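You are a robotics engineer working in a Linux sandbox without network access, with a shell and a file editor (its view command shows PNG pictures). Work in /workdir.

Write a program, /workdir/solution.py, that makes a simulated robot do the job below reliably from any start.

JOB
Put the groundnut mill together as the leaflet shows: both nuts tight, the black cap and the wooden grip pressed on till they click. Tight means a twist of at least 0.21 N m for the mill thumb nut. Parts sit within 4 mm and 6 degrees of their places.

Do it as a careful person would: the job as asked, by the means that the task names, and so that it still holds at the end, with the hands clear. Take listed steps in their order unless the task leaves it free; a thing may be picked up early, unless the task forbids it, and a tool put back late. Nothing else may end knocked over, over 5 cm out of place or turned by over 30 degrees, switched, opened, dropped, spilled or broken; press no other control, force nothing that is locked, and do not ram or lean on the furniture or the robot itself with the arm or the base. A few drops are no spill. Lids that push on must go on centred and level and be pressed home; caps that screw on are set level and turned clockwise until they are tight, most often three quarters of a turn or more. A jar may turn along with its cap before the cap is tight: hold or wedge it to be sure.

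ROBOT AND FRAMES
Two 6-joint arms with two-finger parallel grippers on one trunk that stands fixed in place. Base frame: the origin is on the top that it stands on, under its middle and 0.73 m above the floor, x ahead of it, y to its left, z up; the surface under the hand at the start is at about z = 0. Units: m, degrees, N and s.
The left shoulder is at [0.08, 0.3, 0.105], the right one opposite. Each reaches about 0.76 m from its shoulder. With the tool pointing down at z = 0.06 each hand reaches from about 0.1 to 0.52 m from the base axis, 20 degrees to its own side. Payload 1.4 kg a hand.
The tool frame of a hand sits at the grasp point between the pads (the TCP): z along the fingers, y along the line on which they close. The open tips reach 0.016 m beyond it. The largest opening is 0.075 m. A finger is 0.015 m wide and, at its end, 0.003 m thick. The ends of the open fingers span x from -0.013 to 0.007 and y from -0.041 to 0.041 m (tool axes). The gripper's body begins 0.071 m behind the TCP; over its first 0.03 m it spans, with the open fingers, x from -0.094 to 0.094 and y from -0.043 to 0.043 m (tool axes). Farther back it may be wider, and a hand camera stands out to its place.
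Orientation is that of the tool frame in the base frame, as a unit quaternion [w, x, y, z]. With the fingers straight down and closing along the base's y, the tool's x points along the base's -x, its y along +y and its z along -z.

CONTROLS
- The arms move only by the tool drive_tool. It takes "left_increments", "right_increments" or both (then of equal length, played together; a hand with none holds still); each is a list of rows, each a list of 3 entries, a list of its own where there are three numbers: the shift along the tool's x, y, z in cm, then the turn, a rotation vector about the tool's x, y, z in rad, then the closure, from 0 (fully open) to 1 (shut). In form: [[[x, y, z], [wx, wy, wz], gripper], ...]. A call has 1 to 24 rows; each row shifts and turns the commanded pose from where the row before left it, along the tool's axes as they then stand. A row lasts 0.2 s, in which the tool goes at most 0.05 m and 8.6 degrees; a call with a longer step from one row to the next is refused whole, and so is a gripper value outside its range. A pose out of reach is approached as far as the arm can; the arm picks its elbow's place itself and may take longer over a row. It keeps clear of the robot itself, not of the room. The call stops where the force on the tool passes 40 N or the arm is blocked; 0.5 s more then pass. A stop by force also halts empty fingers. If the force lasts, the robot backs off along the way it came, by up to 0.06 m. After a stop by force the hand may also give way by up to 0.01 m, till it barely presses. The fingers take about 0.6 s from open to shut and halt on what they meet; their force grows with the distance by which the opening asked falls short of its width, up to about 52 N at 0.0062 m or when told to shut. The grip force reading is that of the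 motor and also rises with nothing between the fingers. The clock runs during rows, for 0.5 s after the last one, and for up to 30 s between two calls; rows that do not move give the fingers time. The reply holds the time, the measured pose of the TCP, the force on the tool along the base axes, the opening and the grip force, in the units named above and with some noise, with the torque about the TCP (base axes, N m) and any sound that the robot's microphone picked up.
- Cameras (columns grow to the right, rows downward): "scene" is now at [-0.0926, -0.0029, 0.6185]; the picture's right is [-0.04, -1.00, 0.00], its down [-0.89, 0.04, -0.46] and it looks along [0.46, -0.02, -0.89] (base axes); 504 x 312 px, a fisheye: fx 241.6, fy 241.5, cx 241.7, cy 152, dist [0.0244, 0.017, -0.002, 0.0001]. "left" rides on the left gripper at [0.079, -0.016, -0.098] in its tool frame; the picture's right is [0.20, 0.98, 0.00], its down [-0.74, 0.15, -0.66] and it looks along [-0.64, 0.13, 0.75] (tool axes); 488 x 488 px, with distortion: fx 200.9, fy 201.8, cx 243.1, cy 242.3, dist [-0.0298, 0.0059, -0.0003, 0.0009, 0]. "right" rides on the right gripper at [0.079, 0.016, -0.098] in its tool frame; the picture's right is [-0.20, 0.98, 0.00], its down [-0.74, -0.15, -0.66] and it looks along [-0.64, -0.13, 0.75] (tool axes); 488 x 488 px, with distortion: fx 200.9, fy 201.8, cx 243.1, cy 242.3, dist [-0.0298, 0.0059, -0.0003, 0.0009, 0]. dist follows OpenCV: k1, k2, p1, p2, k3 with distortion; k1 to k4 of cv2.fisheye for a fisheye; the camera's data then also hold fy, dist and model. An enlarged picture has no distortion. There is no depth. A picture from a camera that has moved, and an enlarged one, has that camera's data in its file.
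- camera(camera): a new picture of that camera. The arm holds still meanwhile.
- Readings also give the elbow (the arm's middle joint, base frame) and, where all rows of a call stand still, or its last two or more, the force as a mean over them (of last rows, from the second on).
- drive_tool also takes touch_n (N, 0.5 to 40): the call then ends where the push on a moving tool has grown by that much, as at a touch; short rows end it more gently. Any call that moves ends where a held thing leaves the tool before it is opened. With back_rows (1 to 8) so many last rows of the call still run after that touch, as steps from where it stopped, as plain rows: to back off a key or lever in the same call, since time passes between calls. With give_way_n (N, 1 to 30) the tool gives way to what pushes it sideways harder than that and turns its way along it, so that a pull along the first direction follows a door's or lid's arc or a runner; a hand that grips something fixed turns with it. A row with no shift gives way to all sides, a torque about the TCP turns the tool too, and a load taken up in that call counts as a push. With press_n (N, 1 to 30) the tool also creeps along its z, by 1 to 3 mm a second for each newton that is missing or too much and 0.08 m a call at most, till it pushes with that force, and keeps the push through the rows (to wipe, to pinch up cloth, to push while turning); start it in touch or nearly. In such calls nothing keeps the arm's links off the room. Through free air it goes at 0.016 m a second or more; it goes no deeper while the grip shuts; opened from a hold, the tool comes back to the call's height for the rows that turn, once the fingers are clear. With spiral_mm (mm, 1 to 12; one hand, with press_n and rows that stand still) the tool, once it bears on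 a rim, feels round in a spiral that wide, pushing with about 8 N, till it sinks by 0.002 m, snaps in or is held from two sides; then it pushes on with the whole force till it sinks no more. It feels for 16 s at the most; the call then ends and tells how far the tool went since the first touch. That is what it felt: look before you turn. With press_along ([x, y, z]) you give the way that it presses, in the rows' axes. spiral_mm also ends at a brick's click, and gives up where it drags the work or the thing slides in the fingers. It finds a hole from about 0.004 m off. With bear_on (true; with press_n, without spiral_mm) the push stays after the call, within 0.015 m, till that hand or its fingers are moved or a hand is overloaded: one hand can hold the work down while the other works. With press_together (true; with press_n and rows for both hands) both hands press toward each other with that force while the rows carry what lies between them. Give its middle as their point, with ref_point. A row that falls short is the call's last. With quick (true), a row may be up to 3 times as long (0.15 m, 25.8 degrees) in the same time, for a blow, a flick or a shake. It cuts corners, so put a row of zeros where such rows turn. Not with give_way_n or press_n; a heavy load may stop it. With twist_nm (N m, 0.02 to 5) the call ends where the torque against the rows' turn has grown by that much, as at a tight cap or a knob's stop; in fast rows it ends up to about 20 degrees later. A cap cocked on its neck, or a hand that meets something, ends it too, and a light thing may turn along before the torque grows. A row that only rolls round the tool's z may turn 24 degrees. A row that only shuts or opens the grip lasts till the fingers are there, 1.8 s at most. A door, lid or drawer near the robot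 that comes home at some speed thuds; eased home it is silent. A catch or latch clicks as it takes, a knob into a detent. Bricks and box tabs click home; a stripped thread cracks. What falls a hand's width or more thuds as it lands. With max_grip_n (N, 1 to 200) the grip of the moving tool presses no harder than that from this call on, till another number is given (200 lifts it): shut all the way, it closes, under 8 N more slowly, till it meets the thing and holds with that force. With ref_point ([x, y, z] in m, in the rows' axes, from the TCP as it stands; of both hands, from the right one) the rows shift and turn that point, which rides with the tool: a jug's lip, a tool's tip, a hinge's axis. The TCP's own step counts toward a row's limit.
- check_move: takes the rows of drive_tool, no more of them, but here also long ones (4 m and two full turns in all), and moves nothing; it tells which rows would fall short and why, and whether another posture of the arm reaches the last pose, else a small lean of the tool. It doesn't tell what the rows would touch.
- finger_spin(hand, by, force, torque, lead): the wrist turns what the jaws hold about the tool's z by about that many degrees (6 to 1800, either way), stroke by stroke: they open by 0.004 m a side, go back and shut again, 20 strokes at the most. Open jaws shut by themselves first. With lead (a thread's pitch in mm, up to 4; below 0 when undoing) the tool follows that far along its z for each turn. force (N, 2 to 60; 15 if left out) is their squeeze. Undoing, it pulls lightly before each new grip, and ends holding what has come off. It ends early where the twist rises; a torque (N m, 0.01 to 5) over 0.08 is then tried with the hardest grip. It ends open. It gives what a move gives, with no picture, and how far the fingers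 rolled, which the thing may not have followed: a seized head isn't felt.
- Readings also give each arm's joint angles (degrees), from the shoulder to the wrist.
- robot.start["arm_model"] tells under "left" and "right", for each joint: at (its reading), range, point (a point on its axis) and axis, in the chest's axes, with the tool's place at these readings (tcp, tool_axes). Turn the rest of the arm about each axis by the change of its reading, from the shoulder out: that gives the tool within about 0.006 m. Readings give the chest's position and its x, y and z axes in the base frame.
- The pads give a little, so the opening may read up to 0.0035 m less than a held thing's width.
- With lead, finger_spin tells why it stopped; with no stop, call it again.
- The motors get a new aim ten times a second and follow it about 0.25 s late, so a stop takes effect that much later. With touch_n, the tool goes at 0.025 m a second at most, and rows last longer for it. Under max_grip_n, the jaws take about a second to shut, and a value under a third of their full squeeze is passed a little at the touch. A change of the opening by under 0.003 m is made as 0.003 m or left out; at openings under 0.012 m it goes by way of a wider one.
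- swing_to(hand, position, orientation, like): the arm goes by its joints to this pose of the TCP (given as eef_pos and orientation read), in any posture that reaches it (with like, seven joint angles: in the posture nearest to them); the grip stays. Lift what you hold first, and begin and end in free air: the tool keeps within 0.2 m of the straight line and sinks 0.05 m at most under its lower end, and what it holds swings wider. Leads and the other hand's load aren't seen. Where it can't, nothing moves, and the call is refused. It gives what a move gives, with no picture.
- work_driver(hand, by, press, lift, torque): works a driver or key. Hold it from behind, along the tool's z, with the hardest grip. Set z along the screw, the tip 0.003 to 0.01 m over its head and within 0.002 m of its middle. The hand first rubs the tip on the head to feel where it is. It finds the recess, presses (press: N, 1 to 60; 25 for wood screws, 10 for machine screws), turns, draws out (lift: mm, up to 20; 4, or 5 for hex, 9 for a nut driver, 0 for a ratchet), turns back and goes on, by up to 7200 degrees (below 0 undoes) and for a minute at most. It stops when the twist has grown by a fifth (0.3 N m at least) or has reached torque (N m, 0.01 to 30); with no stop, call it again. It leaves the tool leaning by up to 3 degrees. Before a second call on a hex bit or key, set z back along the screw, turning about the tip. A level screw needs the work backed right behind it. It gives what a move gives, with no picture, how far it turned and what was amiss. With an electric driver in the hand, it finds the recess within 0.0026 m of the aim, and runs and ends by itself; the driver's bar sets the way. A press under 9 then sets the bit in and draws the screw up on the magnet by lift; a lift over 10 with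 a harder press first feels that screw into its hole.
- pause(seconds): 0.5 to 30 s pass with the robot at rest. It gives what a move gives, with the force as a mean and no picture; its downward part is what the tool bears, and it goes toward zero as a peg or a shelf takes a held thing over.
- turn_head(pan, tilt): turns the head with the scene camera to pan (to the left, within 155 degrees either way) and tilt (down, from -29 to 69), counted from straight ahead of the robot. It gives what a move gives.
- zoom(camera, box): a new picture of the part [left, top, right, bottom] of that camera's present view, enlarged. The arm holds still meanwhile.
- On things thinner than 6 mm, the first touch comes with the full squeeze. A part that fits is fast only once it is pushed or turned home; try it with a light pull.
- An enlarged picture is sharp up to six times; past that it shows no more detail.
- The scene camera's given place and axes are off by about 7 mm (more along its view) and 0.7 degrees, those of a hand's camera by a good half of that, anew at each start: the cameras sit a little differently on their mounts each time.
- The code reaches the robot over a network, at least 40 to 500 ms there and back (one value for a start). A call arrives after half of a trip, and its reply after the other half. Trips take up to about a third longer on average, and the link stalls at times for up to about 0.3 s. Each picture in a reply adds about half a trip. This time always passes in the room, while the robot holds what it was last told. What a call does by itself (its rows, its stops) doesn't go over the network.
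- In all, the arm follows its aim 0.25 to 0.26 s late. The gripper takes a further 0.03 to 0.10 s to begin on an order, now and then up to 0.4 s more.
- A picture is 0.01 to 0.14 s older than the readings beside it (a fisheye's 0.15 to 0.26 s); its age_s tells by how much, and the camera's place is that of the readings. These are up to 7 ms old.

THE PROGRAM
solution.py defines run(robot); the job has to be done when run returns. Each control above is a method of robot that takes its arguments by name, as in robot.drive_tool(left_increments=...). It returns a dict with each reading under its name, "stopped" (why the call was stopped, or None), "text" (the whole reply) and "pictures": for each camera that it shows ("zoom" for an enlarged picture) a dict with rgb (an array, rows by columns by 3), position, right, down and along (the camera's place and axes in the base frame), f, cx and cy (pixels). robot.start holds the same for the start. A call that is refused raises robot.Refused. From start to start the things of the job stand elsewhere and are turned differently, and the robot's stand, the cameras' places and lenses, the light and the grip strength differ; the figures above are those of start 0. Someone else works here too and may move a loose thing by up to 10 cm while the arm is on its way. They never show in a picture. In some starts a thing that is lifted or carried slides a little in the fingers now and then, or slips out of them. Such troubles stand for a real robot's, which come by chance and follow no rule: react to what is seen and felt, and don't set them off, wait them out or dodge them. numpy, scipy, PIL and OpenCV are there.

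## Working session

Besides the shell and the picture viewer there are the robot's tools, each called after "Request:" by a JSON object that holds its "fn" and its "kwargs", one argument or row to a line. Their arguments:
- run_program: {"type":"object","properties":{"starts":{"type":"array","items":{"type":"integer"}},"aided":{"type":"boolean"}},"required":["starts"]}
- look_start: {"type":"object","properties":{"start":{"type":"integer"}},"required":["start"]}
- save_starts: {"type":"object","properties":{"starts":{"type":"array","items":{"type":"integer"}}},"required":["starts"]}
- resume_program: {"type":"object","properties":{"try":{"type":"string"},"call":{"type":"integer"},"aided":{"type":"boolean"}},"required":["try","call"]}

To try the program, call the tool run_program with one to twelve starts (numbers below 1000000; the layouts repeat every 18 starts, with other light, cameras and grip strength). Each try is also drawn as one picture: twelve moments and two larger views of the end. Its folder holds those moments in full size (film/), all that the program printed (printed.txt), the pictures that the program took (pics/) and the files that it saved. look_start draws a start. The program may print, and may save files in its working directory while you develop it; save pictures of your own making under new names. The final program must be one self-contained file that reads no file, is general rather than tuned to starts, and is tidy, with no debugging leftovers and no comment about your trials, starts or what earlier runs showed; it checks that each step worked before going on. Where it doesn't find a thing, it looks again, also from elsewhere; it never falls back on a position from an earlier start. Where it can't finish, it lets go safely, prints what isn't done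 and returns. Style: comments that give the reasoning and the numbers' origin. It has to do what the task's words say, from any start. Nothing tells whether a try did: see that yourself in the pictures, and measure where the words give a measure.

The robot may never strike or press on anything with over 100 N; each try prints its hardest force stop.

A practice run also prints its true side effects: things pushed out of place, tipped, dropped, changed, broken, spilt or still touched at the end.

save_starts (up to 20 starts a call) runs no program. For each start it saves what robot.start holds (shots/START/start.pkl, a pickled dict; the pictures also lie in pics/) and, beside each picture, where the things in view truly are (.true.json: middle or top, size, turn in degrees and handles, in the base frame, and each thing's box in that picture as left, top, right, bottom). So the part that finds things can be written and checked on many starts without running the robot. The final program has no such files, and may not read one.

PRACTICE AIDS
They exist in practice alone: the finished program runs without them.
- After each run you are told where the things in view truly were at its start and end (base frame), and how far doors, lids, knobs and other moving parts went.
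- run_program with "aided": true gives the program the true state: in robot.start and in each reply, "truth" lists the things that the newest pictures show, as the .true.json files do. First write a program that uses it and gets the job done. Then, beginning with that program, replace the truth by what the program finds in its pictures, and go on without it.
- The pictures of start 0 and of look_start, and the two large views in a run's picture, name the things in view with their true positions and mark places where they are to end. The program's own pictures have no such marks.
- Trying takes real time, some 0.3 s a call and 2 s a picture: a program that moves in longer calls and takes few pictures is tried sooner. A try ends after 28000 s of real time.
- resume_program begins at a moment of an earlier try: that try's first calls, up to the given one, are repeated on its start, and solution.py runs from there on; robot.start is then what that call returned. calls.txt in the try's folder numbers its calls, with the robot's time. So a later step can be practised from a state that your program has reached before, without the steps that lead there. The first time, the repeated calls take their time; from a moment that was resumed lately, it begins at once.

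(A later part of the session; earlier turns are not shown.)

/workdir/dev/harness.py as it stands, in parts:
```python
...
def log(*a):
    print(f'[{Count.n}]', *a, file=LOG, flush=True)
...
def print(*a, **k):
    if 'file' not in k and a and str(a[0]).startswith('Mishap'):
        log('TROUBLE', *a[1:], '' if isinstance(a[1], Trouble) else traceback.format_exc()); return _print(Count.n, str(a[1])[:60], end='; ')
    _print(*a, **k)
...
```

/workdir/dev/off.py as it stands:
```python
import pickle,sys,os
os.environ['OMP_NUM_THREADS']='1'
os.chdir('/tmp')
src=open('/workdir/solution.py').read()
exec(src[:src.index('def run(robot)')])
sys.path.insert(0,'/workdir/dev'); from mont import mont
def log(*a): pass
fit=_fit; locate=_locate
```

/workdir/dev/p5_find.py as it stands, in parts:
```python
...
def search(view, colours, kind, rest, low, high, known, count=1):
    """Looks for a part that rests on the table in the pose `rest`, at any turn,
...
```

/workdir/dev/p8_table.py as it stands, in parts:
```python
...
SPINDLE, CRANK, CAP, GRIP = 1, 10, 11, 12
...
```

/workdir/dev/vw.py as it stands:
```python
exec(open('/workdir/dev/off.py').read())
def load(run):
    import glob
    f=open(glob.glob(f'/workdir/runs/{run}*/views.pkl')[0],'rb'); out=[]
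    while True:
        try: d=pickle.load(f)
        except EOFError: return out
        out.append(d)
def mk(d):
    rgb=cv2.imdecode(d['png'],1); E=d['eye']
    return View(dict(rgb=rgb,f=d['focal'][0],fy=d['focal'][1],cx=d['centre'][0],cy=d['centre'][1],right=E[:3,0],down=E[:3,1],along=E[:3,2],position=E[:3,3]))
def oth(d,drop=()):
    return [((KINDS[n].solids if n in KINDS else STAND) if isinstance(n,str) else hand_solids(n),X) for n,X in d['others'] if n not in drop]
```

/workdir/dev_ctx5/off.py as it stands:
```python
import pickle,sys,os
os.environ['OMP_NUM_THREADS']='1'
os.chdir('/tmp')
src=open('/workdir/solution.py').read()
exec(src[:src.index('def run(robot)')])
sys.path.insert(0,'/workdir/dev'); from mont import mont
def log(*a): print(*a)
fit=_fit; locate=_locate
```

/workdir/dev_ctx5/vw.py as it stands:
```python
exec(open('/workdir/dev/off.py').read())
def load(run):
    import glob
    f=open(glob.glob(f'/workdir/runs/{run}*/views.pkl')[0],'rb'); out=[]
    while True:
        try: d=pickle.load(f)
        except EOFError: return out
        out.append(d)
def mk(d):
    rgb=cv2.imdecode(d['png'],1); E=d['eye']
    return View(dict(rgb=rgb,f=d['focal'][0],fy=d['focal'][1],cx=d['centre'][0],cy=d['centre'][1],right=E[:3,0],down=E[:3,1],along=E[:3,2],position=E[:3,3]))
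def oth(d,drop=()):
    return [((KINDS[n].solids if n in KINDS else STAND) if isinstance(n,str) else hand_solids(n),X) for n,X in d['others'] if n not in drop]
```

```bash
cd /workdir/dev; python - <<'E'
import pickle
from vw import load
last=None
for d in load('041_start34'):
    for t in d['truth']:
        if t['name']=='mill stand':
            cur=([round(c*1000) for c in t['centre']], round(t['yaw'],1))
            if cur!=last: print(d['n'], cur); last=cur
E
W=200 ./lg 041_start34 375 500 "get_bearings|see_hold|   sag|learn|see_lean|second_eye" | head -120
```

```text
16 ([405, 270, 89], -90.0)
498 ([427, 292, 89], -97.0)
716 ([416, 293, 95], -97.0)
719 ([426, 292, 89], -97.0)
[375] OBS nut [ 1.17 72.33 167.44] lean [ 0.07 -0.47] yaw 9.8 TRUE [405, 342, 177] yaw -11 tilt 0 [194, 227, 10] yaw 147 tilt 0
[375] LOWERED True -0.6
[376] drive l 1 [409.5 343. 185.5] F [4 0 3] M [0.03 0.06 0.07] o 46.9 g 0 
[377] drive l 4 [408.8 342.4 206.5] F [-6 0 -5] M [ 0.03 -0.07 0.07] o 46.9 g 0 
[378] drive l 10 [336.1 276.4 256.5] F [4 1 3] M [-0.04 -0.1 0.06] o 46.9 g 0 
[378] travel left q [ -6. 101. 73. 87. 1. 5.] t 2.0
[379] RISE nut 7.2 sup 0.75 TRUE [405, 342, 177] yaw -10 tilt 0 [194, 227, 10] yaw 147 tilt 0
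[379] SWIVEL left 119 30
[380] drive l 4 [337.6 277.6 255.1] F [-2 1 -4] M [-0.01 0.07 -0.02] o 46.9 g 0 
[380] travel left q [ -6. 101. 73. 87. 1. 5.] t 1.8
[381] RISE nut 7.3 sup 0.72 TRUE [405, 342, 177] yaw -10 tilt 0 [194, 227, 10] yaw 147 tilt 0
[382] drive l 8 [411.9 345. 215.3] F [-4 -1 -4] M [-0.03 0.08 -0.06] o 43.9 g 0 
[382] travel left q [ 6. 88. 70. 77. 2. 4.] t 2.3
[384] drive l 4 [404.2 343.4 194.6] F [5 0 3] M [0.02 0.07 0.06] o 43.9 g 0 
[385] drive l 2 [404.5 344.5 194.5] F [ 1 1 -2] M [-0.04 0.1 -0.08] o 43.9 g 0 
[386] drive l 2 [405.2 344.4 195.3] F [-3 0 -3] M [-0.03 0.04 -0.05] o 43.9 g 0 
[388] drive l 3 [404.1 341.9 185. ] F [5 1 4] M [-0.01 0.09 0.03] o 43.9 g 0 
[389] drive l 2 [404.7 342.6 185. ] F [0 1 0] M [-0.04 0.08 0.04] o 43.9 g 0 
[390] drive l 2 [404.8 342.8 183.8] F [4 0 2] M [-0.05 0.1 0.08] o 43.9 g 0 
[392] drive l 11 [401.8 338.3 185.6] F [-6 1 -4] M [-0.03 -0.04 -0.07] o 43.9 g 0 
[393] drive l 2 [401.9 338.8 185.5] F [-2 1 0] M [-0.07 -0.02 -0.07] o 43.9 g 0 
[394] drive l 19 {'twist_nm': 0.25} [408. 343.5 182.7] F [-6 -4 0] M [0.32 0.07 0.09] o 27.2 g 53 
[395] drive l 20 [403.6 338.6 183.4] F [-6 2 -4] M [-0.04 -0.04 -0.05] o 44.2 g 0 
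[396] drive l 19 {'twist_nm': 0.25} [408.4 342.7 181.4] F [-4 -3 -4] M [-0.04 -0.02 0.12] o 28.9 g 53 
[397] drive l 20 [404.2 338.4 184.8] F [-6 2 -4] M [-0.08 -0.04 -0.03] o 43.9 g 0 
[398] drive l 19 {'twist_nm': 0.25} [408.3 342.8 182.4] F [-5 -3 -1] M [0.07 0.01 0.08] o 27.2 g 53 
[399] drive l 20 [402.5 338.2 183.4] F [-7 1 -4] M [-0.06 -0.03 -0.06] o 44.2 g 0 
[400] drive l 19 {'twist_nm': 0.25} [408.2 343.2 180.8] F [-6 -3 1] M [ 0.07 -0.05 0.06] o 28.9 g 53 
[401] drive l 20 [404.3 338.7 182.5] F [-6 2 -5] M [-0.06 -0.03 -0.04] o 43.9 g 0 
[402] drive l 19 {'twist_nm': 0.25} [408.6 342.5 180.8] F [ 1 -2 -1] M [0. 0.33 0.1 ] o 27.2 g 53 
[403] drive l 20 [404. 338.7 184.1] F [-5 1 -4] M [-0.05 -0.06 -0.04] o 44.2 g 0 
[404] drive l 2 [403. 338.6 183.7] F [1 0 2] M [-0.04 -0.03 -0.04] o 44.2 g 0 
[405] drive l 19 {'twist_nm': 0.25} [408.1 342.1 180.9] F [-5 -1 1] M [-0.06 0.29 0.09] o 28.9 g 53 
[406] drive l 20 [402.9 339.5 181.9] F [-6 2 -5] M [-0.06 -0.04 -0.05] o 43.9 g 0 
[407] drive l 19 {'twist_nm': 0.25} [408.6 342.3 179.9] F [-3 -2 -1] M [-0.05 0.35 0.11] o 27.2 g 53 
[408] drive l 20 [403.2 337.7 181.8] F [-6 1 -4] M [-0.02 -0.04 -0.03] o 44.2 g 0 
[409] drive l 19 {'twist_nm': 0.25} [407.4 344.2 179.9] F [-6 -2 0] M [0.13 0.08 0.08] o 28.9 g 53 
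[410] drive l 20 [403.2 339.3 180.5] F [-6 1 -4] M [-0.04 -0.01 -0.05] o 43.9 g 0 
[411] drive l 19 {'twist_nm': 0.25} [408.1 343. 178.9] F [-5 -2 -3] M [-0.02 0.12 0.11] o 27.2 g 54 
[412] drive l 20 [404.7 339.8 182.2] F [-1 1 -1] M [-0.03 0.02 -0.04] o 44.2 g 0 
[413] drive l 2 [401.4 339.2 180.7] F [ 6 -1 3] M [-0.05 0.01 -0.06] o 44.2 g 0 
[414] drive l 2 [401.9 338.1 180.6] F [-3 1 -4] M [-0.06 0.02 -0.05] o 44.2 g 0 
[415] drive l 2 [402.6 338.9 181.8] F [-4 0 -4] M [-0.1 0.02 -0.06] o 44.2 g 0 
[416] drive l 19 {'twist_nm': 0.25} [408.3 342.9 179.5] F [-6 -2 0] M [0.02 0.23 0.08] o 28.9 g 53 
[417] drive l 20 [404.5 338.1 181.6] F [-6 2 -4] M [-0.07 -0.04 -0.05] o 43.9 g 0 
[418] drive l 2 [403.7 338.6 181.6] F [-6 1 -5] M [-0.05 -0.07 -0.07] o 43.9 g 0 
[419] drive l 19 {'twist_nm': 0.25} [408.3 342.6 179.5] F [-4 -2 1] M [-0.02 0.36 0.12] o 27.2 g 53 
[420] drive l 20 [402.9 339.3 180.4] F [-5 1 -4] M [-0.06 0. -0.06] o 44.2 g 0 
[421] drive l 19 {'twist_nm': 0.25} [408.2 343.4 178.5] F [-6 -3 1] M [0.23 0.05 0.14] o 28.9 g 53 
[422] drive l 20 [403.5 337.9 179.5] F [-6 1 -4] M [-0.02 -0.07 -0.06] o 43.9 g 0 
[423] drive l 19 {'twist_nm': 0.25} [408.1 343.4 177.7] F [-4 -4 -1] M [0.17 0.23 0.11] o 27.2 g 53 
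[424] drive l 20 [404.3 339.8 181.7] F [-7 2 -4] M [-0.07 -0.02 -0.05] o 44.2 g 0 
[425] drive l 2 [403.9 338.3 181.1] F [-1 0 1] M [-0.04 -0.01 -0.03] o 44.2 g 0 
[426] drive l 2 [402.8 338.7 180.1] F [2 0 2] M [-0.07 0. -0.05] o 44.2 g 0 
[427] drive l 19 {'twist_nm': 0.25} [408.2 342.9 177.4] F [-4 -2 1] M [0. 0.26 0.1 ] o 28.9 g 53 
[428] drive l 20 [404. 339.4 178.3] F [-6 2 -4] M [-0.03 -0.02 -0.07] o 43.9 g 0 
[429] drive l 19 {'twist_nm': 0.25} [408.8 342.3 176.6] F [-4 -3 0] M [-0.06 0.43 0.11] o 27.2 g 52 
[430] drive l 20 [402.4 338.9 178.7] F [-3 0 -2] M [-0.07 -0.06 -0.04] o 44.2 g 0 
[431] drive l 19 {'twist_nm': 0.25} [407.8 343.3 176.8] F [-5 -2 0] M [0.11 0.15 0.1 ] o 28.9 g 54 
[432] drive l 20 [403.6 338.7 178.9] F [-6 1 -3] M [-0.07 -0.05 -0.05] o 43.9 g 0 
[433] drive l 19 {'twist_nm': 0.25} [408.5 342.4 176.7] F [-3 -2 -1] M [-0.13 0.38 0.12] o 27.2 g 53 
[434] drive l 20 [403.1 340.1 178.5] F [-6 2 -5] M [-0.07 -0.05 -0.06] o 44.2 g 0 
[435] drive l 19 {'twist_nm': 0.25} [408.7 341.7 176.4] F [2 0 0] M [-0.04 0.17 0.1 ] o 28.9 g 53 
[436] drive l 20 [402. 337.2 177.6] F [-5 1 -4] M [-0.04 -0.03 -0.07] o 43.9 g 0 
[437] drive l 2 [402.9 338.4 178.5] F [-6 1 -4] M [-0.08 -0.06 -0.04] o 43.9 g 0 
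[438] drive l 19 {'twist_nm': 0.25} [407.9 342.3 176.4] F [-6 -2 0] M [-0.1 -0.23 0.1 ] o 27.2 g 53 
[439] drive l 20 [377.5 329.1 176.6] F [-11 -4 11] M [-0.25 -0.23 -0.37] o 43.9 g 0 
[440] drive l 4 [378.7 330.1 175.6] F [-13 -10 21] M [-0.27 -0.05 -0.58] o 43.5 g 0 
[441] drive l 4 [379.9 331.4 173.3] F [-16 -15 24] M [-0.15 0.1 -0.8 ] o 43.2 g 0 
[442] drive l 2 [433.3 343.7 181. ] F [-9 -7 8] M [-0.19 0.1 -0.33] o 43.5 g 0 
[443] drive l 2 [399.3 348.7 168.9] F [-7 -8 5] M [-0.09 -0.26 -0.2 ] o 43.5 g 0 
[444] drive l 19 {'twist_nm': 0.25} [432.1 349.5 183.7] F [-8 -7 -3] M [-0.02 -0.07 0.09] o 0.0 g 41 
[445] drive l 20 [434.5 345.8 191.3] F [-8 -4 5] M [-0.08 0.05 0.08] o 44.2 g 0 
[446] drive l 5 [415.7 345.3 178.1] F [-3 0 -2] M [ 0.08 -0.1 0.05] o 43.9 g 0 
[447] drive l 3 [403.9 338.9 178.1] F [ 6 -1 3] M [ 0.06 -0.09 0.09] o 43.9 g 0 
[448] drive l 18 {'twist_nm': 0.25} [407.3 342.2 176.3] F [-5 -2 -3] M [0.04 0. 0.05] o 0.0 g 37 
[449] drive l 20 [403.2 339.6 177.3] F [-6 1 -4] M [-0.05 -0.07 -0.04] o 43.5 g 0 
[450] drive l 19 {'twist_nm': 0.25} [407.1 341.2 177.5] F [-4 -1 -3] M [0.09 0.01 0.06] o 0.0 g 39 
[451] drive l 20 [400.8 338.3 177.5] F [-7 2 -4] M [-0.05 0. -0.09] o 44.2 g 0 
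[452] drive l 2 [403.6 339.7 177.6] F [-7 0 -4] M [-0.06 -0.02 -0.07] o 44.2 g 0 
[453] drive l 19 {'twist_nm': 0.25} [409.9 341.3 176.7] F [-6 -3 -4] M [ 0.07 -0.04 0.05] o 0.0 g 41 
[454] drive l 20 [398.2 337.4 177.1] F [-8 2 -3] M [-0.1 -0.12 -0.16] o 44.2 g 0 
[455] drive l 2 [410.9 339.4 179. ] F [1 0 3] M [-0.07 0.11 -0.07] o 44.2 g 0 
[456] drive l 2 [402.8 340. 176.9] F [5 0 2] M [ 0.05 -0.08 0.08] o 44.2 g 1 
[457] drive l 18 {'twist_nm': 0.25} [407.2 340.5 176. ] F [-6 -3 -4] M [ 0.09 -0.06 0.05] o 0.0 g 37 
[458] drive l 20 [397.8 336.3 177.2] F [-7 0 -3] M [-0.1 -0.1 -0.12] o 43.5 g 0 
[459] drive l 2 [408. 340. 178.] F [2 0 3] M [-0.06 0.11 -0.07] o 43.9 g 0 
[460] drive l 2 [404.2 340.5 176.8] F [2 0 1] M [-0.04 -0.13 0.01] o 43.9 g 0 
[461] drive l 2 [403.1 339.7 177. ] F [7 0 2] M [ 0.03 -0.08 0.06] o 43.9 g 0 
[462] drive l 18 {'twist_nm': 0.25} [406. 340.3 177.3] F [-6 -2 -4] M [ 0.08 -0.02 0.07] o 0.0 g 41 
[463] drive l 20 [399.4 337.5 178. ] F [-7 2 -3] M [-0.02 0.02 -0.06] o 44.2 g 0 
[464] drive l 2 [404.7 337.9 177.9] F [-6 1 -4] M [-0.07 -0.03 -0.03] o 44.2 g 0 
[465] drive l 2 [403.6 338.2 176.8] F [ 6 -1 5] M [-0.1 0.02 -0.04] o 44.2 g 0 
[466] drive l 19 {'twist_nm': 0.25} [410.2 341.9 177.3] F [-5 -3 -4] M [ 0.07 -0.02 0.05] o 0.0 g 41 
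[467] drive l 20 [403.9 339.7 178.2] F [0 0 0] M [-0.06 -0.04 -0.04] o 44.2 g 0 
[468] drive l 19 {'twist_nm': 0.25} [407.3 340.7 176. ] F [-6 -3 -4] M [ 0.05 -0.05 0.05] o 0.0 g 39 
[469] drive l 20 [397.1 336.8 176.4] F [-8 0 -3] M [-0.09 -0.11 -0.2 ] o 44.5 g 0 
[470] drive l 2 [397.4 337.7 177.2] F [-11 0 -5] M [ 0. -0.31 -0.27] o 44.2 g 0 
[471] drive l 2 [418.3 340.9 179.1] F [7 0 3] M [-0.06 0.11 -0.04] o 44.5 g 0 
[472] drive l 2 [404.1 340.4 175.5] F [ 6 -1 4] M [-0.08 0.07 -0.02] o 44.5 g 0 
[473] drive l 2 [402.6 339.1 177.4] F [ 6 -1 3] M [-0.03 0.07 -0.04] o 44.5 g 0 
[474] drive l 19 {'twist_nm': 0.25} [405.2 340. 178.6] F [-7 -3 -4] M [ 0.09 -0.02 0.04] o 0.0 g 39 
[475] drive l 20 [399.3 336.9 178.2] F [-6 0 -4] M [-0.05 -0.06 -0.05] o 43.9 g 0 
[476] drive l 2 [405.2 339.8 177.2] F [5 0 2] M [-0.01 0.08 -0.04] o 43.9 g 0 
[477] drive l 2 [403.6 339.2 176.9] F [ 6 -1 3] M [ 0.03 0.08 -0.02] o 43.9 g 0 
[478] drive l 19 {'twist_nm': 0.25} [406.9 341.2 179.7] F [-6 -2 -4] M [ 0.07 -0.02 0.02] o 0.0 g 41 
[479] drive l 20 [400.4 338.7 178.5] F [-6 1 -4] M [-0.09 -0.01 -0.03] o 43.5 g 0 
[480] drive l 2 [403.1 338.1 177.4] F [-5 1 -4] M [-0.07 -0.08 -0.06] o 43.5 g 0 
[481] drive l 19 {'twist_nm': 0.25} [410.9 341.9 177.3] F [-6 -3 -4] M [0.07 0.01 0.06] o 0.0 g 40 
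[482] drive l 20 [403.3 339. 178.2] F [-6 2 -4] M [-0.08 -0.05 -0.03] o 44.5 g 0 
[483] drive l 19 {'twist_nm': 0.25} [407.1 342.2 175.8] F [-5 -2 -4] M [ 0.05 -0.08 0.07] o 0.0 g 41 
[484] drive l 20 [397.2 337.1 176.2] F [-8 0 -4] M [-0.08 -0.13 -0.17] o 44.5 g 0 
[485] drive l 2 [406.1 339.9 178.8] F [-6 0 -4] M [-0.07 0.1 -0.08] o 44.5 g 0 
[486] drive l 2 [410.5 338.7 178.1] F [2 1 2] M [-0.09 0.11 -0.05] o 44.5 g 0 
[487] drive l 2 [406. 339.5 176.2] F [ 6 -2 2] M [-0.04 0. -0.04] o 44.5 g 0 
[488] drive l 2 [403.6 339.5 177.1] F [7 0 3] M [-0.1 -0.06 -0.03] o 44.5 g 0 
[489] drive l 19 {'twist_nm': 0.25} [402.4 340.3 177.7] F [-6 -3 -5] M [ 0.08 -0.01 0.03] o 0.0 g 41 
[490] drive l 20 [396.4 338.4 177.2] F [-6 2 -4] M [-0.07 -0.02 -0.09] o 44.2 g 0 
[491] drive l 2 [404.8 340. 178.3] F [-6 0 -4] M [-0.03 0.08 -0.06] o 44.2 g 0 
[492] drive l 2 [404.5 338.4 177.5] F [3 0 3] M [-0.04 0.05 -0.07] o 44.2 g 0 
```

```bash
cd /workdir/dev; W=200 ./lg 041_start34 436 444 "get_bearings|see_hold|learn|see_lean|second_eye"; grep -n '"nut"' p3_models.py; W=200 ./lg 041_start34 705 722 "get_bearings|see_hold|learn|see_lean|second_eye"
```

```text
[436] drive l 20 [402. 337.2 177.6] F [-5 1 -4] M [-0.04 -0.03 -0.07] o 43.9 g 0 
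[436] sag [-0.02 0.08 0.67 0.86 0.53 -1.33] q [ -1.25 80.8 69.53 87.55 27.41 -54.85]
[437] drive l 2 [402.9 338.4 178.5] F [-6 1 -4] M [-0.08 -0.06 -0.04] o 43.9 g 0 
[437] sag [ 0.02 0.17 0.93 0.55 0.33 -0.69] q [ -1.1 80.56 69.05 87.86 27.61 -55.49]
[438] drive l 19 {'twist_nm': 0.25} [407.9 342.3 176.4] F [-6 -2 0] M [-0.1 -0.23 0.1 ] o 27.2 g 53 
[438] sag [ 0.17 0.54 1.45 -0.13 -0.87 0.75] q [ 12.69 80.55 69.15 87.76 -25.29 64.28]
[439] drive l 20 [377.5 329.1 176.6] F [-11 -4 11] M [-0.25 -0.23 -0.37] o 43.9 g 0 
[439] sag [ 0.26 -0.08 1.38 -5.56 3.6 -3.38] q [ -1.3 81.05 69.14 93.27 24.08 -51.9 ]
[440] drive l 4 [378.7 330.1 175.6] F [-13 -10 21] M [-0.27 -0.05 -0.58] o 43.5 g 0 
[440] sag [ 0.58 -0.32 1.72 -12.8 6.52 -5.19] q [ -1.23 81.04 69.39 92.9 24.42 -52.78]
[441] drive l 4 [379.9 331.4 173.3] F [-16 -15 24] M [-0.15 0.1 -0.8 ] o 43.2 g 0 
[441] sag [ 0.76 -0.88 1. -17.45 9.15 -6.56] q [ -1.11 81.36 70.36 91.81 24.71 -53.22]
[442] drive l 2 [433.3 343.7 181. ] F [-9 -7 8] M [-0.19 0.1 -0.33] o 43.5 g 0 
[442] sag [ 0.47 -0.64 1.16 -10.62 8.03 -3.91] q [ 0.61 77.02 64.53 84.98 25.83 -55.87]
[443] drive l 2 [399.3 348.7 168.9] F [-7 -8 5] M [-0.09 -0.26 -0.2 ] o 43.5 g 0 
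[443] sag [ 0.18 -0.04 -0.01 -10.6 5.16 -2.89] q [ 0.19 81.96 73.12 84.96 28.7 -56.88]
[444] drive l 19 {'twist_nm': 0.25} [432.1 349.5 183.7] F [-8 -7 -3] M [-0.02 -0.07 0.09] o 0.0 g 41 
[444] sag [ 0.43 0.38 1.2 -3.87 2.94 2.42] q [ 12.69 80.32 68.34 81.76 -24.27 60.41]
30:    "nut": [Lathe([(5.3, 0), (8.7, 0), (8.7, 6, 0), (14.7, 6), (14.7, 18.2, 0), (14, 19), (4, 19), (4, 1.3),
89:    Kind("nut", MODELS["nut"], "gold"),
[705] drive l 2 [526.1 299.6 57.2] F [16 -2 0] M [0.02 0.48 0.19] o 35.0 g 0 
[705] sag [-0.25 -0.01 -0.06 3.6 0.67 1.66] q [ -7.22 48.81 51.41 80.53 34.15 -75.05]
[706] drive l 2 [527.1 299.9 57.4] F [16 -2 1] M [-0.08 0.72 0.21] o 35.0 g 0 
[706] sag [-0.28 -0.12 -0.16 4.92 0.63 1.43] q [ -7.19 49.45 52.51 79.21 34.19 -74.82]
[707] sight crank sup 0.63 d [-6.47 -1.63 1.74] r [0.33 0.43 0.35]
[708] drive l 5 {'touch_n': 25} [518.5 302.4 33. ] F [ 3 -2 15] M [-0.28 0.69 0.24] o 34.3 g 0 
[708] sag [-0.2 -1.15 1.1 2.06 -1.01 0.07] q [ -7.71 48.75 57.24 76.08 36.19 -75.09]
[709] sight crank sup 0.58 d [ 0.43 2.4 -2.68] r [ 0.26 -0.08 0.25]
[709] reconsider crank sup 0.58 d [-0. 0.01 -0.01] r [-0. -0.01 0. ]
[709] reconsider crank sup 0.39 d [-0.2 1.37 -0.86] r [ 0.19 -0.57 0.25]
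[710] drive l 3 [525.9 301.1 15.5] F [ 3 -1 14] M [0.04 0.7 0.31] o 34.3 g 0 
[710] sag [-0.07 -0.75 1.72 3.53 -2.76 0.58] q [ -7.46 47.29 58.63 72.19 35.4 -75.88]
[711] drive l 3 [525.1 300.9 15.4] F [13 -1 12] M [-0.07 0.93 0.28] o 33.7 g 0 
[711] sag [-0.15 -0.64 1.64 7.24 -3.16 1.62] q [ -7.5 47.78 59.51 71.56 35.42 -76.17]
[712] drive l 2 [524.7 299. 15.1] F [13 0 12] M [-0.29 1.19 0.37] o 33.7 g 0 
[712] sag [-0.35 -0.77 1.58 9.47 -2.42 1.71] q [ -7.48 49.12 61.81 69.33 34.68 -76.26]
[713] drive l 2 [524.6 298.5 15.7] F [19 -2 14] M [-0.29 1.55 0.46] o 33.3 g 0 
[713] sag [-0.25 -0.96 1.36 11.71 -2.44 2.46] q [ -7.53 50.52 64.16 67.09 34.7 -77.02]
[714] drive l 1 [513.5 299.9 13.6] F [ 8 0 11] M [-0.1 0.1 0.09] o 13.3 g 53 
[714] sag [-0.21 -0.97 1.09 9.39 -2.5 2.04] q [ -7.57 50.52 64.43 69.41 34.75 -76.6 ]
[715] drive l 7 [500. 290.6 49.6] F [ 11 -2 -14] M [0.09 0. 0.09] o 13.3 g 53 
[715] sag [-0.36 0.76 -0.2 7.61 1.73 2.54] q [ -7.42 50.61 55.22 83.31 30.52 -77.1 ]
[717] drive l 24 [508.6 229.4 258.2] F [10 -2 5] M [0.01 0.01 0.07] o 13.3 g 53 
[718] drive l 12 [343.4 315.1 242.8] F [3 0 2] M [-0.01 0.05 0. ] o 13.3 g 53 
[718] sag [ 0.19 -0.26 0.06 -0.68 0.03 1.08] q [ 1.56 98.11 72.44 88.42 -3.04 21.57]
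[718] sag [ 0.19 -0.26 0.06 -0.68 0.03 1.08] q [ 1.56 98.11 72.44 88.42 -3.04 21.57]
[718] travel left q [ 2. 98. 72. 88. -3. 22.] t 33.3
[719] OBS crank [-32.31 5.17 220.88] lean [ 5.61 -3.32] yaw 172.2 TRUE [352, 311, 246] yaw 166 tilt 7
[720] drive l 5 [371.2 309.3 237.1] F [-1 1 0] M [0.07 0.14 0. ] o 13.3 g 53 
[720] sag [ 0.22 -0.37 0.38 -1.38 -1.08 0.2 ] q [ 2.24 97.97 75.63 79.69 -5.92 19. ]
[721] drive l 2 [373.9 309.8 234.6] F [0 0 2] M [0.03 0.07 0.02] o 13.3 g 53 
[721] sag [ 0.17 -0.67 -0.4 -0.61 -0.86 0.1 ] q [ 2.41 97.69 76.04 78.92 -6.14 19.1 ]
[722] drive l 2 [373.9 309.9 234.7] F [-1 -1 -1] M [ 0.07 0.08 -0.01] o 13.3 g 53 
[722] sag [ 0.21 -0.48 -0.34 -0.64 -0.85 0.08] q [ 2.44 97.68 76.01 78.95 -6.15 19.12]
```

```bash
cd /workdir/dev; cat > t81.py <<'E'
import re,glob,numpy as np
SAG=np.array([0.4,1,1,2,1.2,1.2])
for f in sorted(glob.glob('/workdir/runs/04[01]_*/log.txt')):
    last='';ctx='';out=[]
    for l in open(f):
        if '=== TAKE' in l: ctx=l.split()[3]+l.split()[4][:1]
        if 'SWIVEL' in l: ctx='swivel'
        if 'FORK' in l: ctx='fork'
        if ' drive ' in l: last=l
        m=re.match(r'\[(\d+)\]\s+sag \[(.*?)\]',l)
        if m:
            s=np.abs(np.array(m.group(2).split(),float))
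            r=s/np.array([1.2,1.5,1.5,3.5,3,3])
            if r.max()>1.3 and ctx[:3]!='cap': out.append(f"{m.group(1)}:{ctx}{'T' if 'touch' in last or 'twist' in last else ''}:j{r.argmax()+1}={s[r.argmax()]:.1f}")
    print(f.split('/')[3], ' '.join(out)[:900])
E
python t81.py
```

```text
040_start29 632:fork:j3=2.1
041_start21 235:bridger:j1=1.9 415:nutr:j1=3.7 633:fork:j1=1.6
041_start26 76:spindler:j1=2.6 129:lowerb:j3=2.1 433:nutr:j1=2.9 578:collarr:j1=3.4 625:crankl:j1=1.9 627:crankl:j3=2.6 642:crankl:j3=2.8 809:gripr:j1=2.5 846:gripr:j3=3.0 851:gripr:j3=2.2
041_start28 
041_start34 20:bowll:j1=1.6 439:swivel:j4=5.6 440:swivel:j4=12.8 441:swivel:j4=17.4 442:swivel:j4=10.6 443:swivel:j4=10.6 470:swivel:j3=2.0 471:swivel:j3=2.0 528:nutr:j1=2.6 530:nutr:j3=2.7 550:nutl:j1=6.5 565:nutl:j1=2.4 651:swivelT:j6=5.4 706:crankl:j4=4.9 711:crankl:j4=7.2 712:crankl:j4=9.5 713:crankl:j4=11.7 714:crankl:j4=9.4 715:crankl:j4=7.6 1070:gripl:j3=3.4
041_start36 302:nutl:j1=2.0 505:collarl:j1=2.5
041_start43 233:hopperl:j3=7.9 234:hopperl:j3=6.8 299:nutl:j1=2.6 315:nutl:j3=2.0 439:swivel:j1=2.1 440:swivel:j1=1.6 456:swivelT:j3=2.3 462:swivelT:j3=2.1 468:swivelT:j3=2.0 470:swivel:j3=2.1 473:swivelT:j3=2.1 487:swivelT:j3=2.0 500:swivel:j3=2.4 501:swivel:j3=2.0 509:swivelT:j3=2.0 525:swivel:j3=2.0 581:crankl:j1=4.2 698:gripr:j1=2.3
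041_start47 46:spindler:j1=2.1 215:bridger:j1=1.6 217:bridger:j1=1.6 256:bridgel:j1=1.8 314:bridgel:j3=2.1 318:nutr:j1=4.0 430:nutr:j1=1.9 601:crankl:j1=3.1 603:crankl:j3=2.7 617:crankl:j3=2.3 638:crankl:j3=2.0 697:fork:j1=1.8
041_start48 537:collarr:j1=2.7 818:gripr:j1=2.0
041_start50 114:lowerb:j1=2.4 286:bridger:j1=2.1 308:bridgel:j1=3.1 449:swivelT:j6=5.0 450:swivel:j6=5.0 451:swivel:j3=3.1 452:swivel:j3=3.5 453:swivel:j3=3.3 712:gripr:j1=3.1 738:gripl:j1=3.0 740:gripl:j1=1.7 793:gripl:j1=1.7 828:gripl:j3=2.0 831:fork:j1=2.3
041_start53 48:spindler:j1=1.9 89:lowerb:j3=2.2 124:upperb:j3=2.8 136:upperb:j2=2.0 275:nutr:j1=2.0 387:swivelT:j6=5.2 402:swivel:j1=2.9
```

```bash
cd /workdir/dev; W=200 ./lg 041_start50 780 835 "   sag|  drive|learn" | head -60; ls ../runs/041_start50/f08[0-3]* | head -30
```

```text
[780] get_bearings stand sup 0.52 d [-0.39 5.38 4.52] r [-4.88 -0.54 -0.62]
[780] get_bearings stand sup 0.51 d [-0.29 0.13 -0.34] r [ 0.11 -0.96 0.25]
[780] see_hold grip sup 0.61 d [ 0.22 -0.7 0.68] r [ 0.44 -1.13 -0.68]
[780] OBS grip [ -0.24 -93.63 202.59] lean [-0.36 -0.79] yaw 10.7 TRUE [403, 176, 232] yaw -142 tilt 2
[780] LOWERED True -3.9
[783] travel left q [ -3. 101. 72. 88. -3. -2.] t 2.4
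[784] get_bearings stand sup 0.57 d [-0.18 -0.97 -1.33] r [ 0.72 -0.43 0.51]
[785] see_handle peg sup 0.66 d [1.35 1.14 0.53] r [-0.15 0.04 -2.09]
[785] see_handle peg sup 0.66 d [0.99 1.99 0.18] r [-0.38 -0.65 -1.61]
[785] see_handle peg sup 0.66 d [1.31 1.96 0.09] r [-0.46 -0.66 4.19]
[785] see_handle peg sup 0.66 d [0.64 2. 0.25] r [-0.3 -0.63 -7.39]
[785] HANDLE [-45.13 -93.54 74.87] [ 0.96 2.09 -2.76] [403, 222, 209] yaw -90 tilt 3
[786] travel left q [ -4. 101. 73. 86. -1. -3.] t 1.5
[787] get_bearings stand sup 0.58 d [ 0.94 -0.97 0.81] r [-0.01 0.43 -0.43]
[787] RISE grip -0.4 sup 0.83 TRUE [402, 174, 230] yaw -137 tilt 3
[788] travel left q [ -4. 101. 73. 88. -2. -2.] t 1.3
[789] get_bearings stand sup 0.56 d [-0.74 -0.25 -0.92] r [-0.01 -0.35 0.2 ]
[790] see_handle peg sup 0.65 d [0.12 0.02 0.04] r [ 0.04 -0.09 -0.08]
[790] see_handle peg sup 0.65 d [0.84 2.04 0.28] r [-0.31 -0.71 -0.23]
[790] see_handle peg sup 0.65 d [1.18 2.01 0.21] r [-0.39 -0.72 5.56]
[790] see_handle peg sup 0.65 d [0.48 2.05 0.35] r [-0.23 -0.68 -5.99]
[790] HANDLE [-46.9 -91.37 72.35] [ 1.05 2.13 -2.84] [403, 222, 209] yaw -90 tilt 3
[791] travel left q [ 1. 130. 75. 40. -1. -0.] t 3.3
[794] travel right q [ 41. 70. 104. -35. 49. -92.] t 5.6
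[795] get_bearings stand sup 0.61 d [-1.03 3.15 3.04] r [ 0.63 -0.45 0.16]
[795] get_bearings stand sup 0.61 d [-0.04 0.02 -0.11] r [ 0.03 0. -0.02]
[796] see_handle peg sup 0.54 d [-2.15 -1.54 0.2 ] r [0.9 0.6 2.31]
[796] see_handle peg sup 0.54 d [-0.87 0.33 0.21] r [ 0.43 -0.35 1.91]
[796] see_handle peg sup 0.54 d [-0.86 0.36 0.22] r [ 0.42 -0.37 7.9 ]
[796] see_handle peg sup 0.54 d [-0.88 0.31 0.21] r [ 0.45 -0.34 -4.07]
[796] HANDLE [12.07 9.4 51.62] [ 0.35 3.04 -0.56] [403, 222, 209] yaw -90 tilt 3
[799] get_bearings stand sup 0.65 d [ 1.33 -0.89 0.64] r [-0.05 0.03 -0.17]
[800] see_handle peg sup 0.55 d [-0.03 0.12 -0.35] r [-0. 0.02 -0.02]
[800] see_handle peg sup 0.55 d [-0.84 0.36 -0.15] r [ 0.42 -0.33 0.62]
[800] see_handle peg sup 0.55 d [-0.86 0.51 -0.17] r [ 0.4 -0.35 6.58]
[800] see_handle peg sup 0.55 d [-0.86 0.38 -0.16] r [ 0.43 -0.32 -5.37]
[800] HANDLE [ 3.34 0.3 48.25] [ 0.34 3.02 -0.6 ] [403, 222, 209] yaw -90 tilt 3
[805] get_bearings stand sup 0.64 d [-0.69 0.25 0.55] r [-0.02 -0.1 0.07]
[806] see_handle peg sup 0.53 d [-0.04 0.06 -0.05] r [0.05 0.07 0.06]
[806] see_handle peg sup 0.53 d [-0.91 0.61 -0.19] r [ 0.49 -0.24 0.67]
[806] see_handle peg sup 0.53 d [-0.9 0.65 -0.19] r [ 0.48 -0.25 6.65]
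[806] see_handle peg sup 0.53 d [-0.92 0.58 -0.16] r [ 0.52 -0.21 -5.31]
[806] HANDLE [ 0.31 -1.04 38.07] [ 0.27 3.07 -0.55] [403, 222, 209] yaw -90 tilt 3
[808] get_bearings stand sup 0.62 d [-0.28 0.64 -0.95] r [-0.04 0.09 0.11]
[809] see_handle peg sup 0.53 d [-0.1 0.04 -0.17] r [-0.04 0.06 0.05]
[809] see_handle peg sup 0.53 d [-0.97 0.56 -0.39] r [ 0.43 -0.18 0.67]
[809] see_handle peg sup 0.53 d [-0.97 0.58 -0.4 ] r [ 0.42 -0.2 6.66]
[809] see_handle peg sup 0.53 d [-0.99 0.54 -0.38] r [ 0.44 -0.17 -5.3 ]
[809] HANDLE [ 1.64 4.34 29.72] [ 0.19 3.03 -0.51] [403, 222, 209] yaw -90 tilt 3
[811] get_bearings stand sup 0.62 d [ 0.3 -0.29 0.16] r [-0.02 -0.03 0.02]
[812] see_handle peg sup 0.54 d [-0. 0.03 0.11] r [ 0.05 -0.07 -0.02]
[812] see_handle peg sup 0.54 d [-0.96 0.58 -0.26] r [ 0.49 -0.23 0.62]
[812] see_handle peg sup 0.54 d [-0.95 0.6 -0.26] r [ 0.48 -0.25 6.6 ]
[812] see_handle peg sup 0.54 d [-0.97 0.56 -0.25] r [ 0.51 -0.21 -5.36]
[812] HANDLE [ 0.52 -0.37 28.87] [ 0.26 3.08 -0.53] [403, 222, 209] yaw -90 tilt 3
[814] get_bearings stand sup 0.62 d [-0.29 0.23 0.43] r [-0.02 -0.02 -0.03]
[815] see_handle peg sup 0.54 d [-0.23 0.64 -0.18] r [ 0.04 0.13 -0.14]
[815] see_handle peg sup 0.54 d [-1.18 1.19 -0.45] r [ 0.52 -0.12 0.53]
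[815] see_handle peg sup 0.54 d [-1.18 1.24 -0.44] r [ 0.53 -0.12 6.5 ]
[815] see_handle peg sup 0.54 d [-1.19 1.14 -0.46] r [ 0.52 -0.11 -5.44]
../runs/041_start50/f0800_see_handle_peg.jpg
../runs/041_start50/f0805_get_bearings_stand.jpg
../runs/041_start50/f0806_see_handle_peg.jpg
../runs/041_start50/f0808_get_bearings_stand.jpg
../runs/041_start50/f0809_see_handle_peg.jpg
../runs/041_start50/f0811_get_bearings_stand.jpg
../runs/041_start50/f0812_see_handle_peg.jpg
../runs/041_start50/f0814_get_bearings_stand.jpg
../runs/041_start50/f0815_see_handle_peg.jpg
../runs/041_start50/f0817_get_bearings_stand.jpg
../runs/041_start50/f0818_see_handle_peg.jpg
../runs/041_start50/f0821_get_bearings_stand.jpg
../runs/041_start50/f0822_see_handle_peg.jpg
../runs/041_start50/f0829_get_bearings_stand.jpg
../runs/041_start50/f0830_see_handle_peg.jpg
../runs/041_start50/f0834_get_bearings_stand.jpg
../runs/041_start50/f0835_get_bearings_stand.jpg
../runs/041_start50/f0836_get_bearings_stand.jpg
../runs/041_start50/f0837_get_bearings_stand.jpg
../runs/041_start50/f0839_get_bearings_stand.jpg
```

```bash
cd /workdir/dev; W=200 ./lg 041_start50 816 850 "   sag|  drive|learn|see_handle" | head -60; cat pic; ./pic 041_start50 400 3 f0829_get f0834_get f0830_see f0821_get f0822_see f0835_get
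```

```text
[817] get_bearings stand sup 0.62 d [-0.28 0.1 -0.15] r [0.06 0.03 0.01]
[818] HANDLE [ 0.82 -0.76 11.33] [-1.6 2.89 -0.87] [402, 222, 209] yaw -91 tilt 3
[821] get_bearings stand sup 0.61 d [ 0.28 -0.39 0.16] r [ 0.03 -0.05 -0.04]
[822] HANDLE [-0.62 -0.46 11.38] [ 0.29 2.8 -1.03] [402, 222, 209] yaw -91 tilt 3
[828] travel right q [57. 66. 32. 95. 1. -2.] t 4.8
[829] get_bearings stand sup 0.60 d [ 0.13 -1.85 -2.46] r [0.01 0.71 0.16]
[829] get_bearings stand sup 0.62 d [ 0. -0.15 -0.09] r [ 0.02 -0.01 0.02]
[830] HANDLE [-115.53 -46.94 125.55] [ 0.05 2.62 -1.7 ] [402, 222, 209] yaw -91 tilt 3
[830] FORK left 2 astray -2 head -60 tilt 46
[831] travel right q [ 2. 131. 76. 40. -2. 0.] t 3.1
[833] travel left q [ -9. 85. 56. 88. -35. 39.] t 3.4
[834] get_bearings stand sup 0.52 d [-0.95 -0.51 -2.16] r [-0.83 0.27 -0.93]
[835] get_bearings stand sup 0.52 d [ 0.54 -3.56 -4.58] r [-0.38 0.79 -1.43]
[835] get_bearings stand sup 0.55 d [0.53 1.04 0.8 ] r [-0.28 0.34 -0.1 ]
[836] get_bearings stand sup 0.52 d [-1.08 -6.47 -7.58] r [ 1.73 -1.62 -2.37]
[836] get_bearings stand sup 0.52 d [-0.12 0.51 0.31] r [-0.15 -0.01 -0.39]
[837] get_bearings stand sup 0.50 d [ 2.77 -1.48 -3.82] r [-3.12 3.87 -0.6 ]
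[837] get_bearings stand sup 0.58 d [0.5 0.28 0.17] r [-0.11 0.26 -0.05]
[837] TROUBLE the left hand's camera does not make out the stand 
[838] travel left q [ -5. 102. 74. 85. -1. -3.] t 2.6
[839] get_bearings stand sup 0.58 d [0.47 1.42 0.12] r [0.07 0.16 0.16]
[840] travel left q [ -4. 101. 73. 87. -2. -2.] t 2.4
[841] get_bearings stand sup 0.56 d [-1.06 -0.28 -0.19] r [-0.07 -0.23 0.05]
[842] HANDLE [-47.61 -91.12 71.85] [ 0.41 2.23 -3.03] [402, 222, 209] yaw -91 tilt 3
[842] FORK left 2 astray -3 head -60 tilt 46
[843] travel left q [ -8. 85. 56. 87. -35. 38.] t 2.6
[844] get_bearings stand sup 0.49 d [-0.68 -1.95 -2.74] r [-0.24 -0.06 -0.03]
[844] get_bearings stand sup 0.52 d [ 0.28 -0.42 -0.4 ] r [ 0.07 0.09 -0.06]
[845] get_bearings stand sup 0.58 d [ 1.93 -4.79 -6.25] r [-1.2 0.75 -1.88]
[845] get_bearings stand sup 0.56 d [0.64 0.65 2.05] r [0.17 0.69 0.48]
[846] get_bearings stand sup 0.59 d [-1.84 -5.47 -4.98] r [ 2.08 -1.91 -2.15]
[846] get_bearings stand sup 0.53 d [ 0.18 -0.15 -0.14] r [ 0.06 0.04 -0.03]
[847] get_bearings stand sup 0.40 d [ 13.95 -10.38 -2.22] r [ 1.14 -3.3 0.35]
[847] get_bearings stand sup 0.41 d [ 0.77 -0.62 -2.96] r [-0.11 -0.3 0.04]
[847] get_bearings stand sup 0.39 d [-0.51 -0.65 -0.65] r [ 0.11 -0.32 -0.17]
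[847] TROUBLE the left hand's camera does not make out the stand 
[848] travel left q [ -4. 101. 73. 86. -1. -3.] t 3.6
[849] get_bearings stand sup 0.57 d [0.35 0.57 0.1 ] r [0.1 0.11 0.11]
[850] travel left q [ -4. 102. 73. 87. -1. -3.] t 2.5
#!/usr/bin/env python
# pic RUN size cols pattern...
import sys,glob,cv2
sys.path.insert(0,'/workdir/dev'); from mont import mont
d=sorted(glob.glob('/workdir/runs/'+sys.argv[1]+'*'))[0]
fs=[f for p in sys.argv[4:] for f in sorted(glob.glob(d+'/'+p+'*'))]
mont([cv2.imread(f)[...,::-1] for f in fs],int(sys.argv[3]),int(sys.argv[2]),'/tmp/m.png',[f.split('/')[-1][:-4] for f in fs]); print(len(fs))
6
```

View /tmp/m.png

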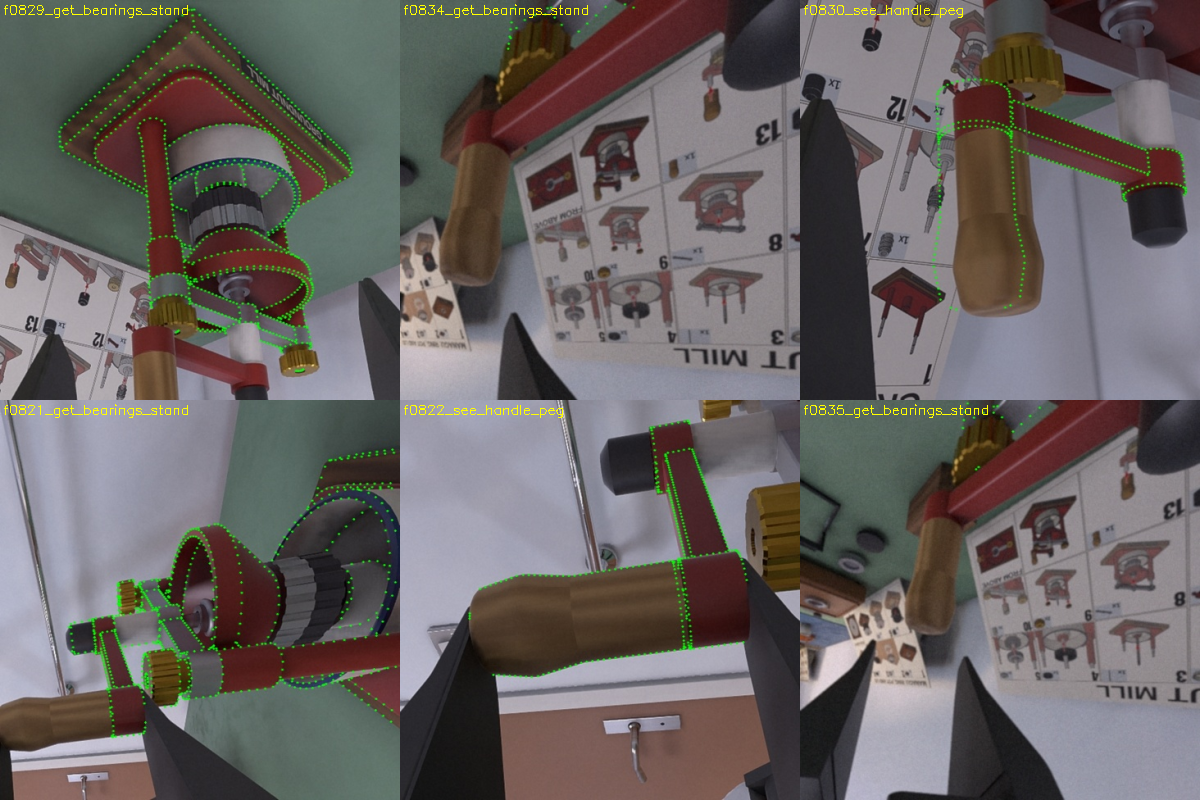

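```bash
cd /workdir/dev; cat > t82.py <<'E'
import re,glob,numpy as np
for f in sorted(glob.glob('/workdir/runs/041_*/log.txt')):
    out=[];side='';g=False
    for l in open(f):
        if ' travel ' in l: side=l.split()[2][0]
        if 'RISE grip' in l: out.append('|GRIP|')
        if 'FORK' in l: out.append('FORK')
        m=re.search(r'\[(\d+)\]\s+HANDLE \[(.*?)\] \[(.*?)\].*yaw (-?\d+)',l)
        if m:
            p=np.array(m.group(2).split(),float); r=np.array(m.group(3).split(),float); y=int(m.group(4))+90
            kind='V' if np.linalg.norm(p[:2])>40 else 'c'
            if abs(y)<10: out.append(f"{side}{kind}{r[2]:+.1f}/{y}")
    print(f.split('/')[3], ' '.join(out))
E
python t82.py
```

```text
041_start21 FORK FORK rc+0.1/0 rV-0.3/0 rV+0.2/-1 |GRIP| rV+0.7/-1 rc-0.6/-1 rc-0.6/-1 rc-0.5/-1 rc-0.5/-1 rc-0.5/-1 rc-0.5/-1 rc-0.6/-1 rc+0.3/0 rc+0.6/0 rc+0.5/0 rc+0.6/0 rc+0.5/0 rV+1.3/0
041_start26 FORK FORK FORK FORK lc+1.8/-1 lV-1.4/-1 rV+1.9/1 |GRIP| rV+0.7/1 rc+1.4/1 rc+1.5/1 rc+1.4/1 rc+1.3/1 rc+1.4/1 rc+1.6/2 rc+1.7/2 rV+2.2/2
041_start28 FORK FORK lc-0.5/0 lV-1.6/0 rV-1.2/-1 |GRIP| rV-1.4/-1 rc-0.1/-1 rc-0.2/-1 rc-0.2/-1 rc-0.2/-1 rc-0.2/-1 rc-0.3/-1 rc-0.2/-1 rc-0.2/-1 rc-0.4/-1 rc-0.4/-1 rc-0.5/-1 rV-1.8/-1
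041_start34 FORK lc+0.3/-7 lV-0.8/-7 lV+4.0/-3 |GRIP| lV+3.4/-3 rc+4.9/-3 rc+5.0/-3 rc+5.2/-3 rc+5.0/-3 rc+5.0/-3 rc+5.2/-3 rc+4.9/-3 rc+4.8/-3 rc+5.0/-3
041_start36 FORK FORK rc+1.5/1 rV+0.3/1 rV+1.5/1 |GRIP| rV+1.8/1 rc+3.4/1 rc+1.7/1 rc+1.7/1 rc+2.0/1 rc+1.9/1 rc+1.5/1 rc+1.6/1 rc+1.6/1 rc+1.4/0 rc+1.0/0 rV-0.1/0 FORK rc+0.1/-1 rc+0.9/0 rc+1.7/1 rV+0.9/1
041_start43 FORK lc+1.7/-1 lc+3.0/-1 lV-2.2/-1 rV-1.7/-1 rV+0.2/0 |GRIP| rV+0.2/0 rc-0.2/0 rc-0.1/0 rc-0.0/0 rc-0.1/0 rc+0.1/0 rc-0.1/0 rc-0.1/0 rc-0.1/0 rV+0.1/0
041_start47 FORK lc+3.3/2 lc+0.1/-2 lV-2.2/-2 rV-3.2/-2 rV+2.8/3 |GRIP| rV+3.0/3 rc+3.1/3 rc+3.4/3 rc+3.4/3 rc+3.4/3 rc+3.3/3 rc+3.6/3 rc+3.7/3 rc+3.9/3 rc+3.7/3 rV+3.0/2
041_start48 FORK lc+5.4/2 lc+2.6/-2 lV-1.9/-2 rV-1.3/-2 |GRIP| rV-1.3/-2 rc-1.3/-2 rc-1.3/-2 rc-1.3/-2 rc-1.3/-2 rc-1.3/-2 rc-1.2/-2 rc-1.2/-2 rc-0.6/-1 rV-0.4/-1
041_start50 FORK FORK lc+0.8/0 lV-1.9/0 rV+0.1/0 lV-2.8/0 |GRIP| lV-2.8/0 rc-0.6/0 rc-0.6/0 rc-0.6/0 rc-0.5/0 rc-0.5/0 rc-0.7/-1 rc-0.9/-1 rc-1.0/-1 rV-1.7/-1 FORK lV-3.0/-1 FORK lV-2.8/-1 FORK lV-2.8/-1 FORK lV-2.6/-1 FORK
041_start53 
```

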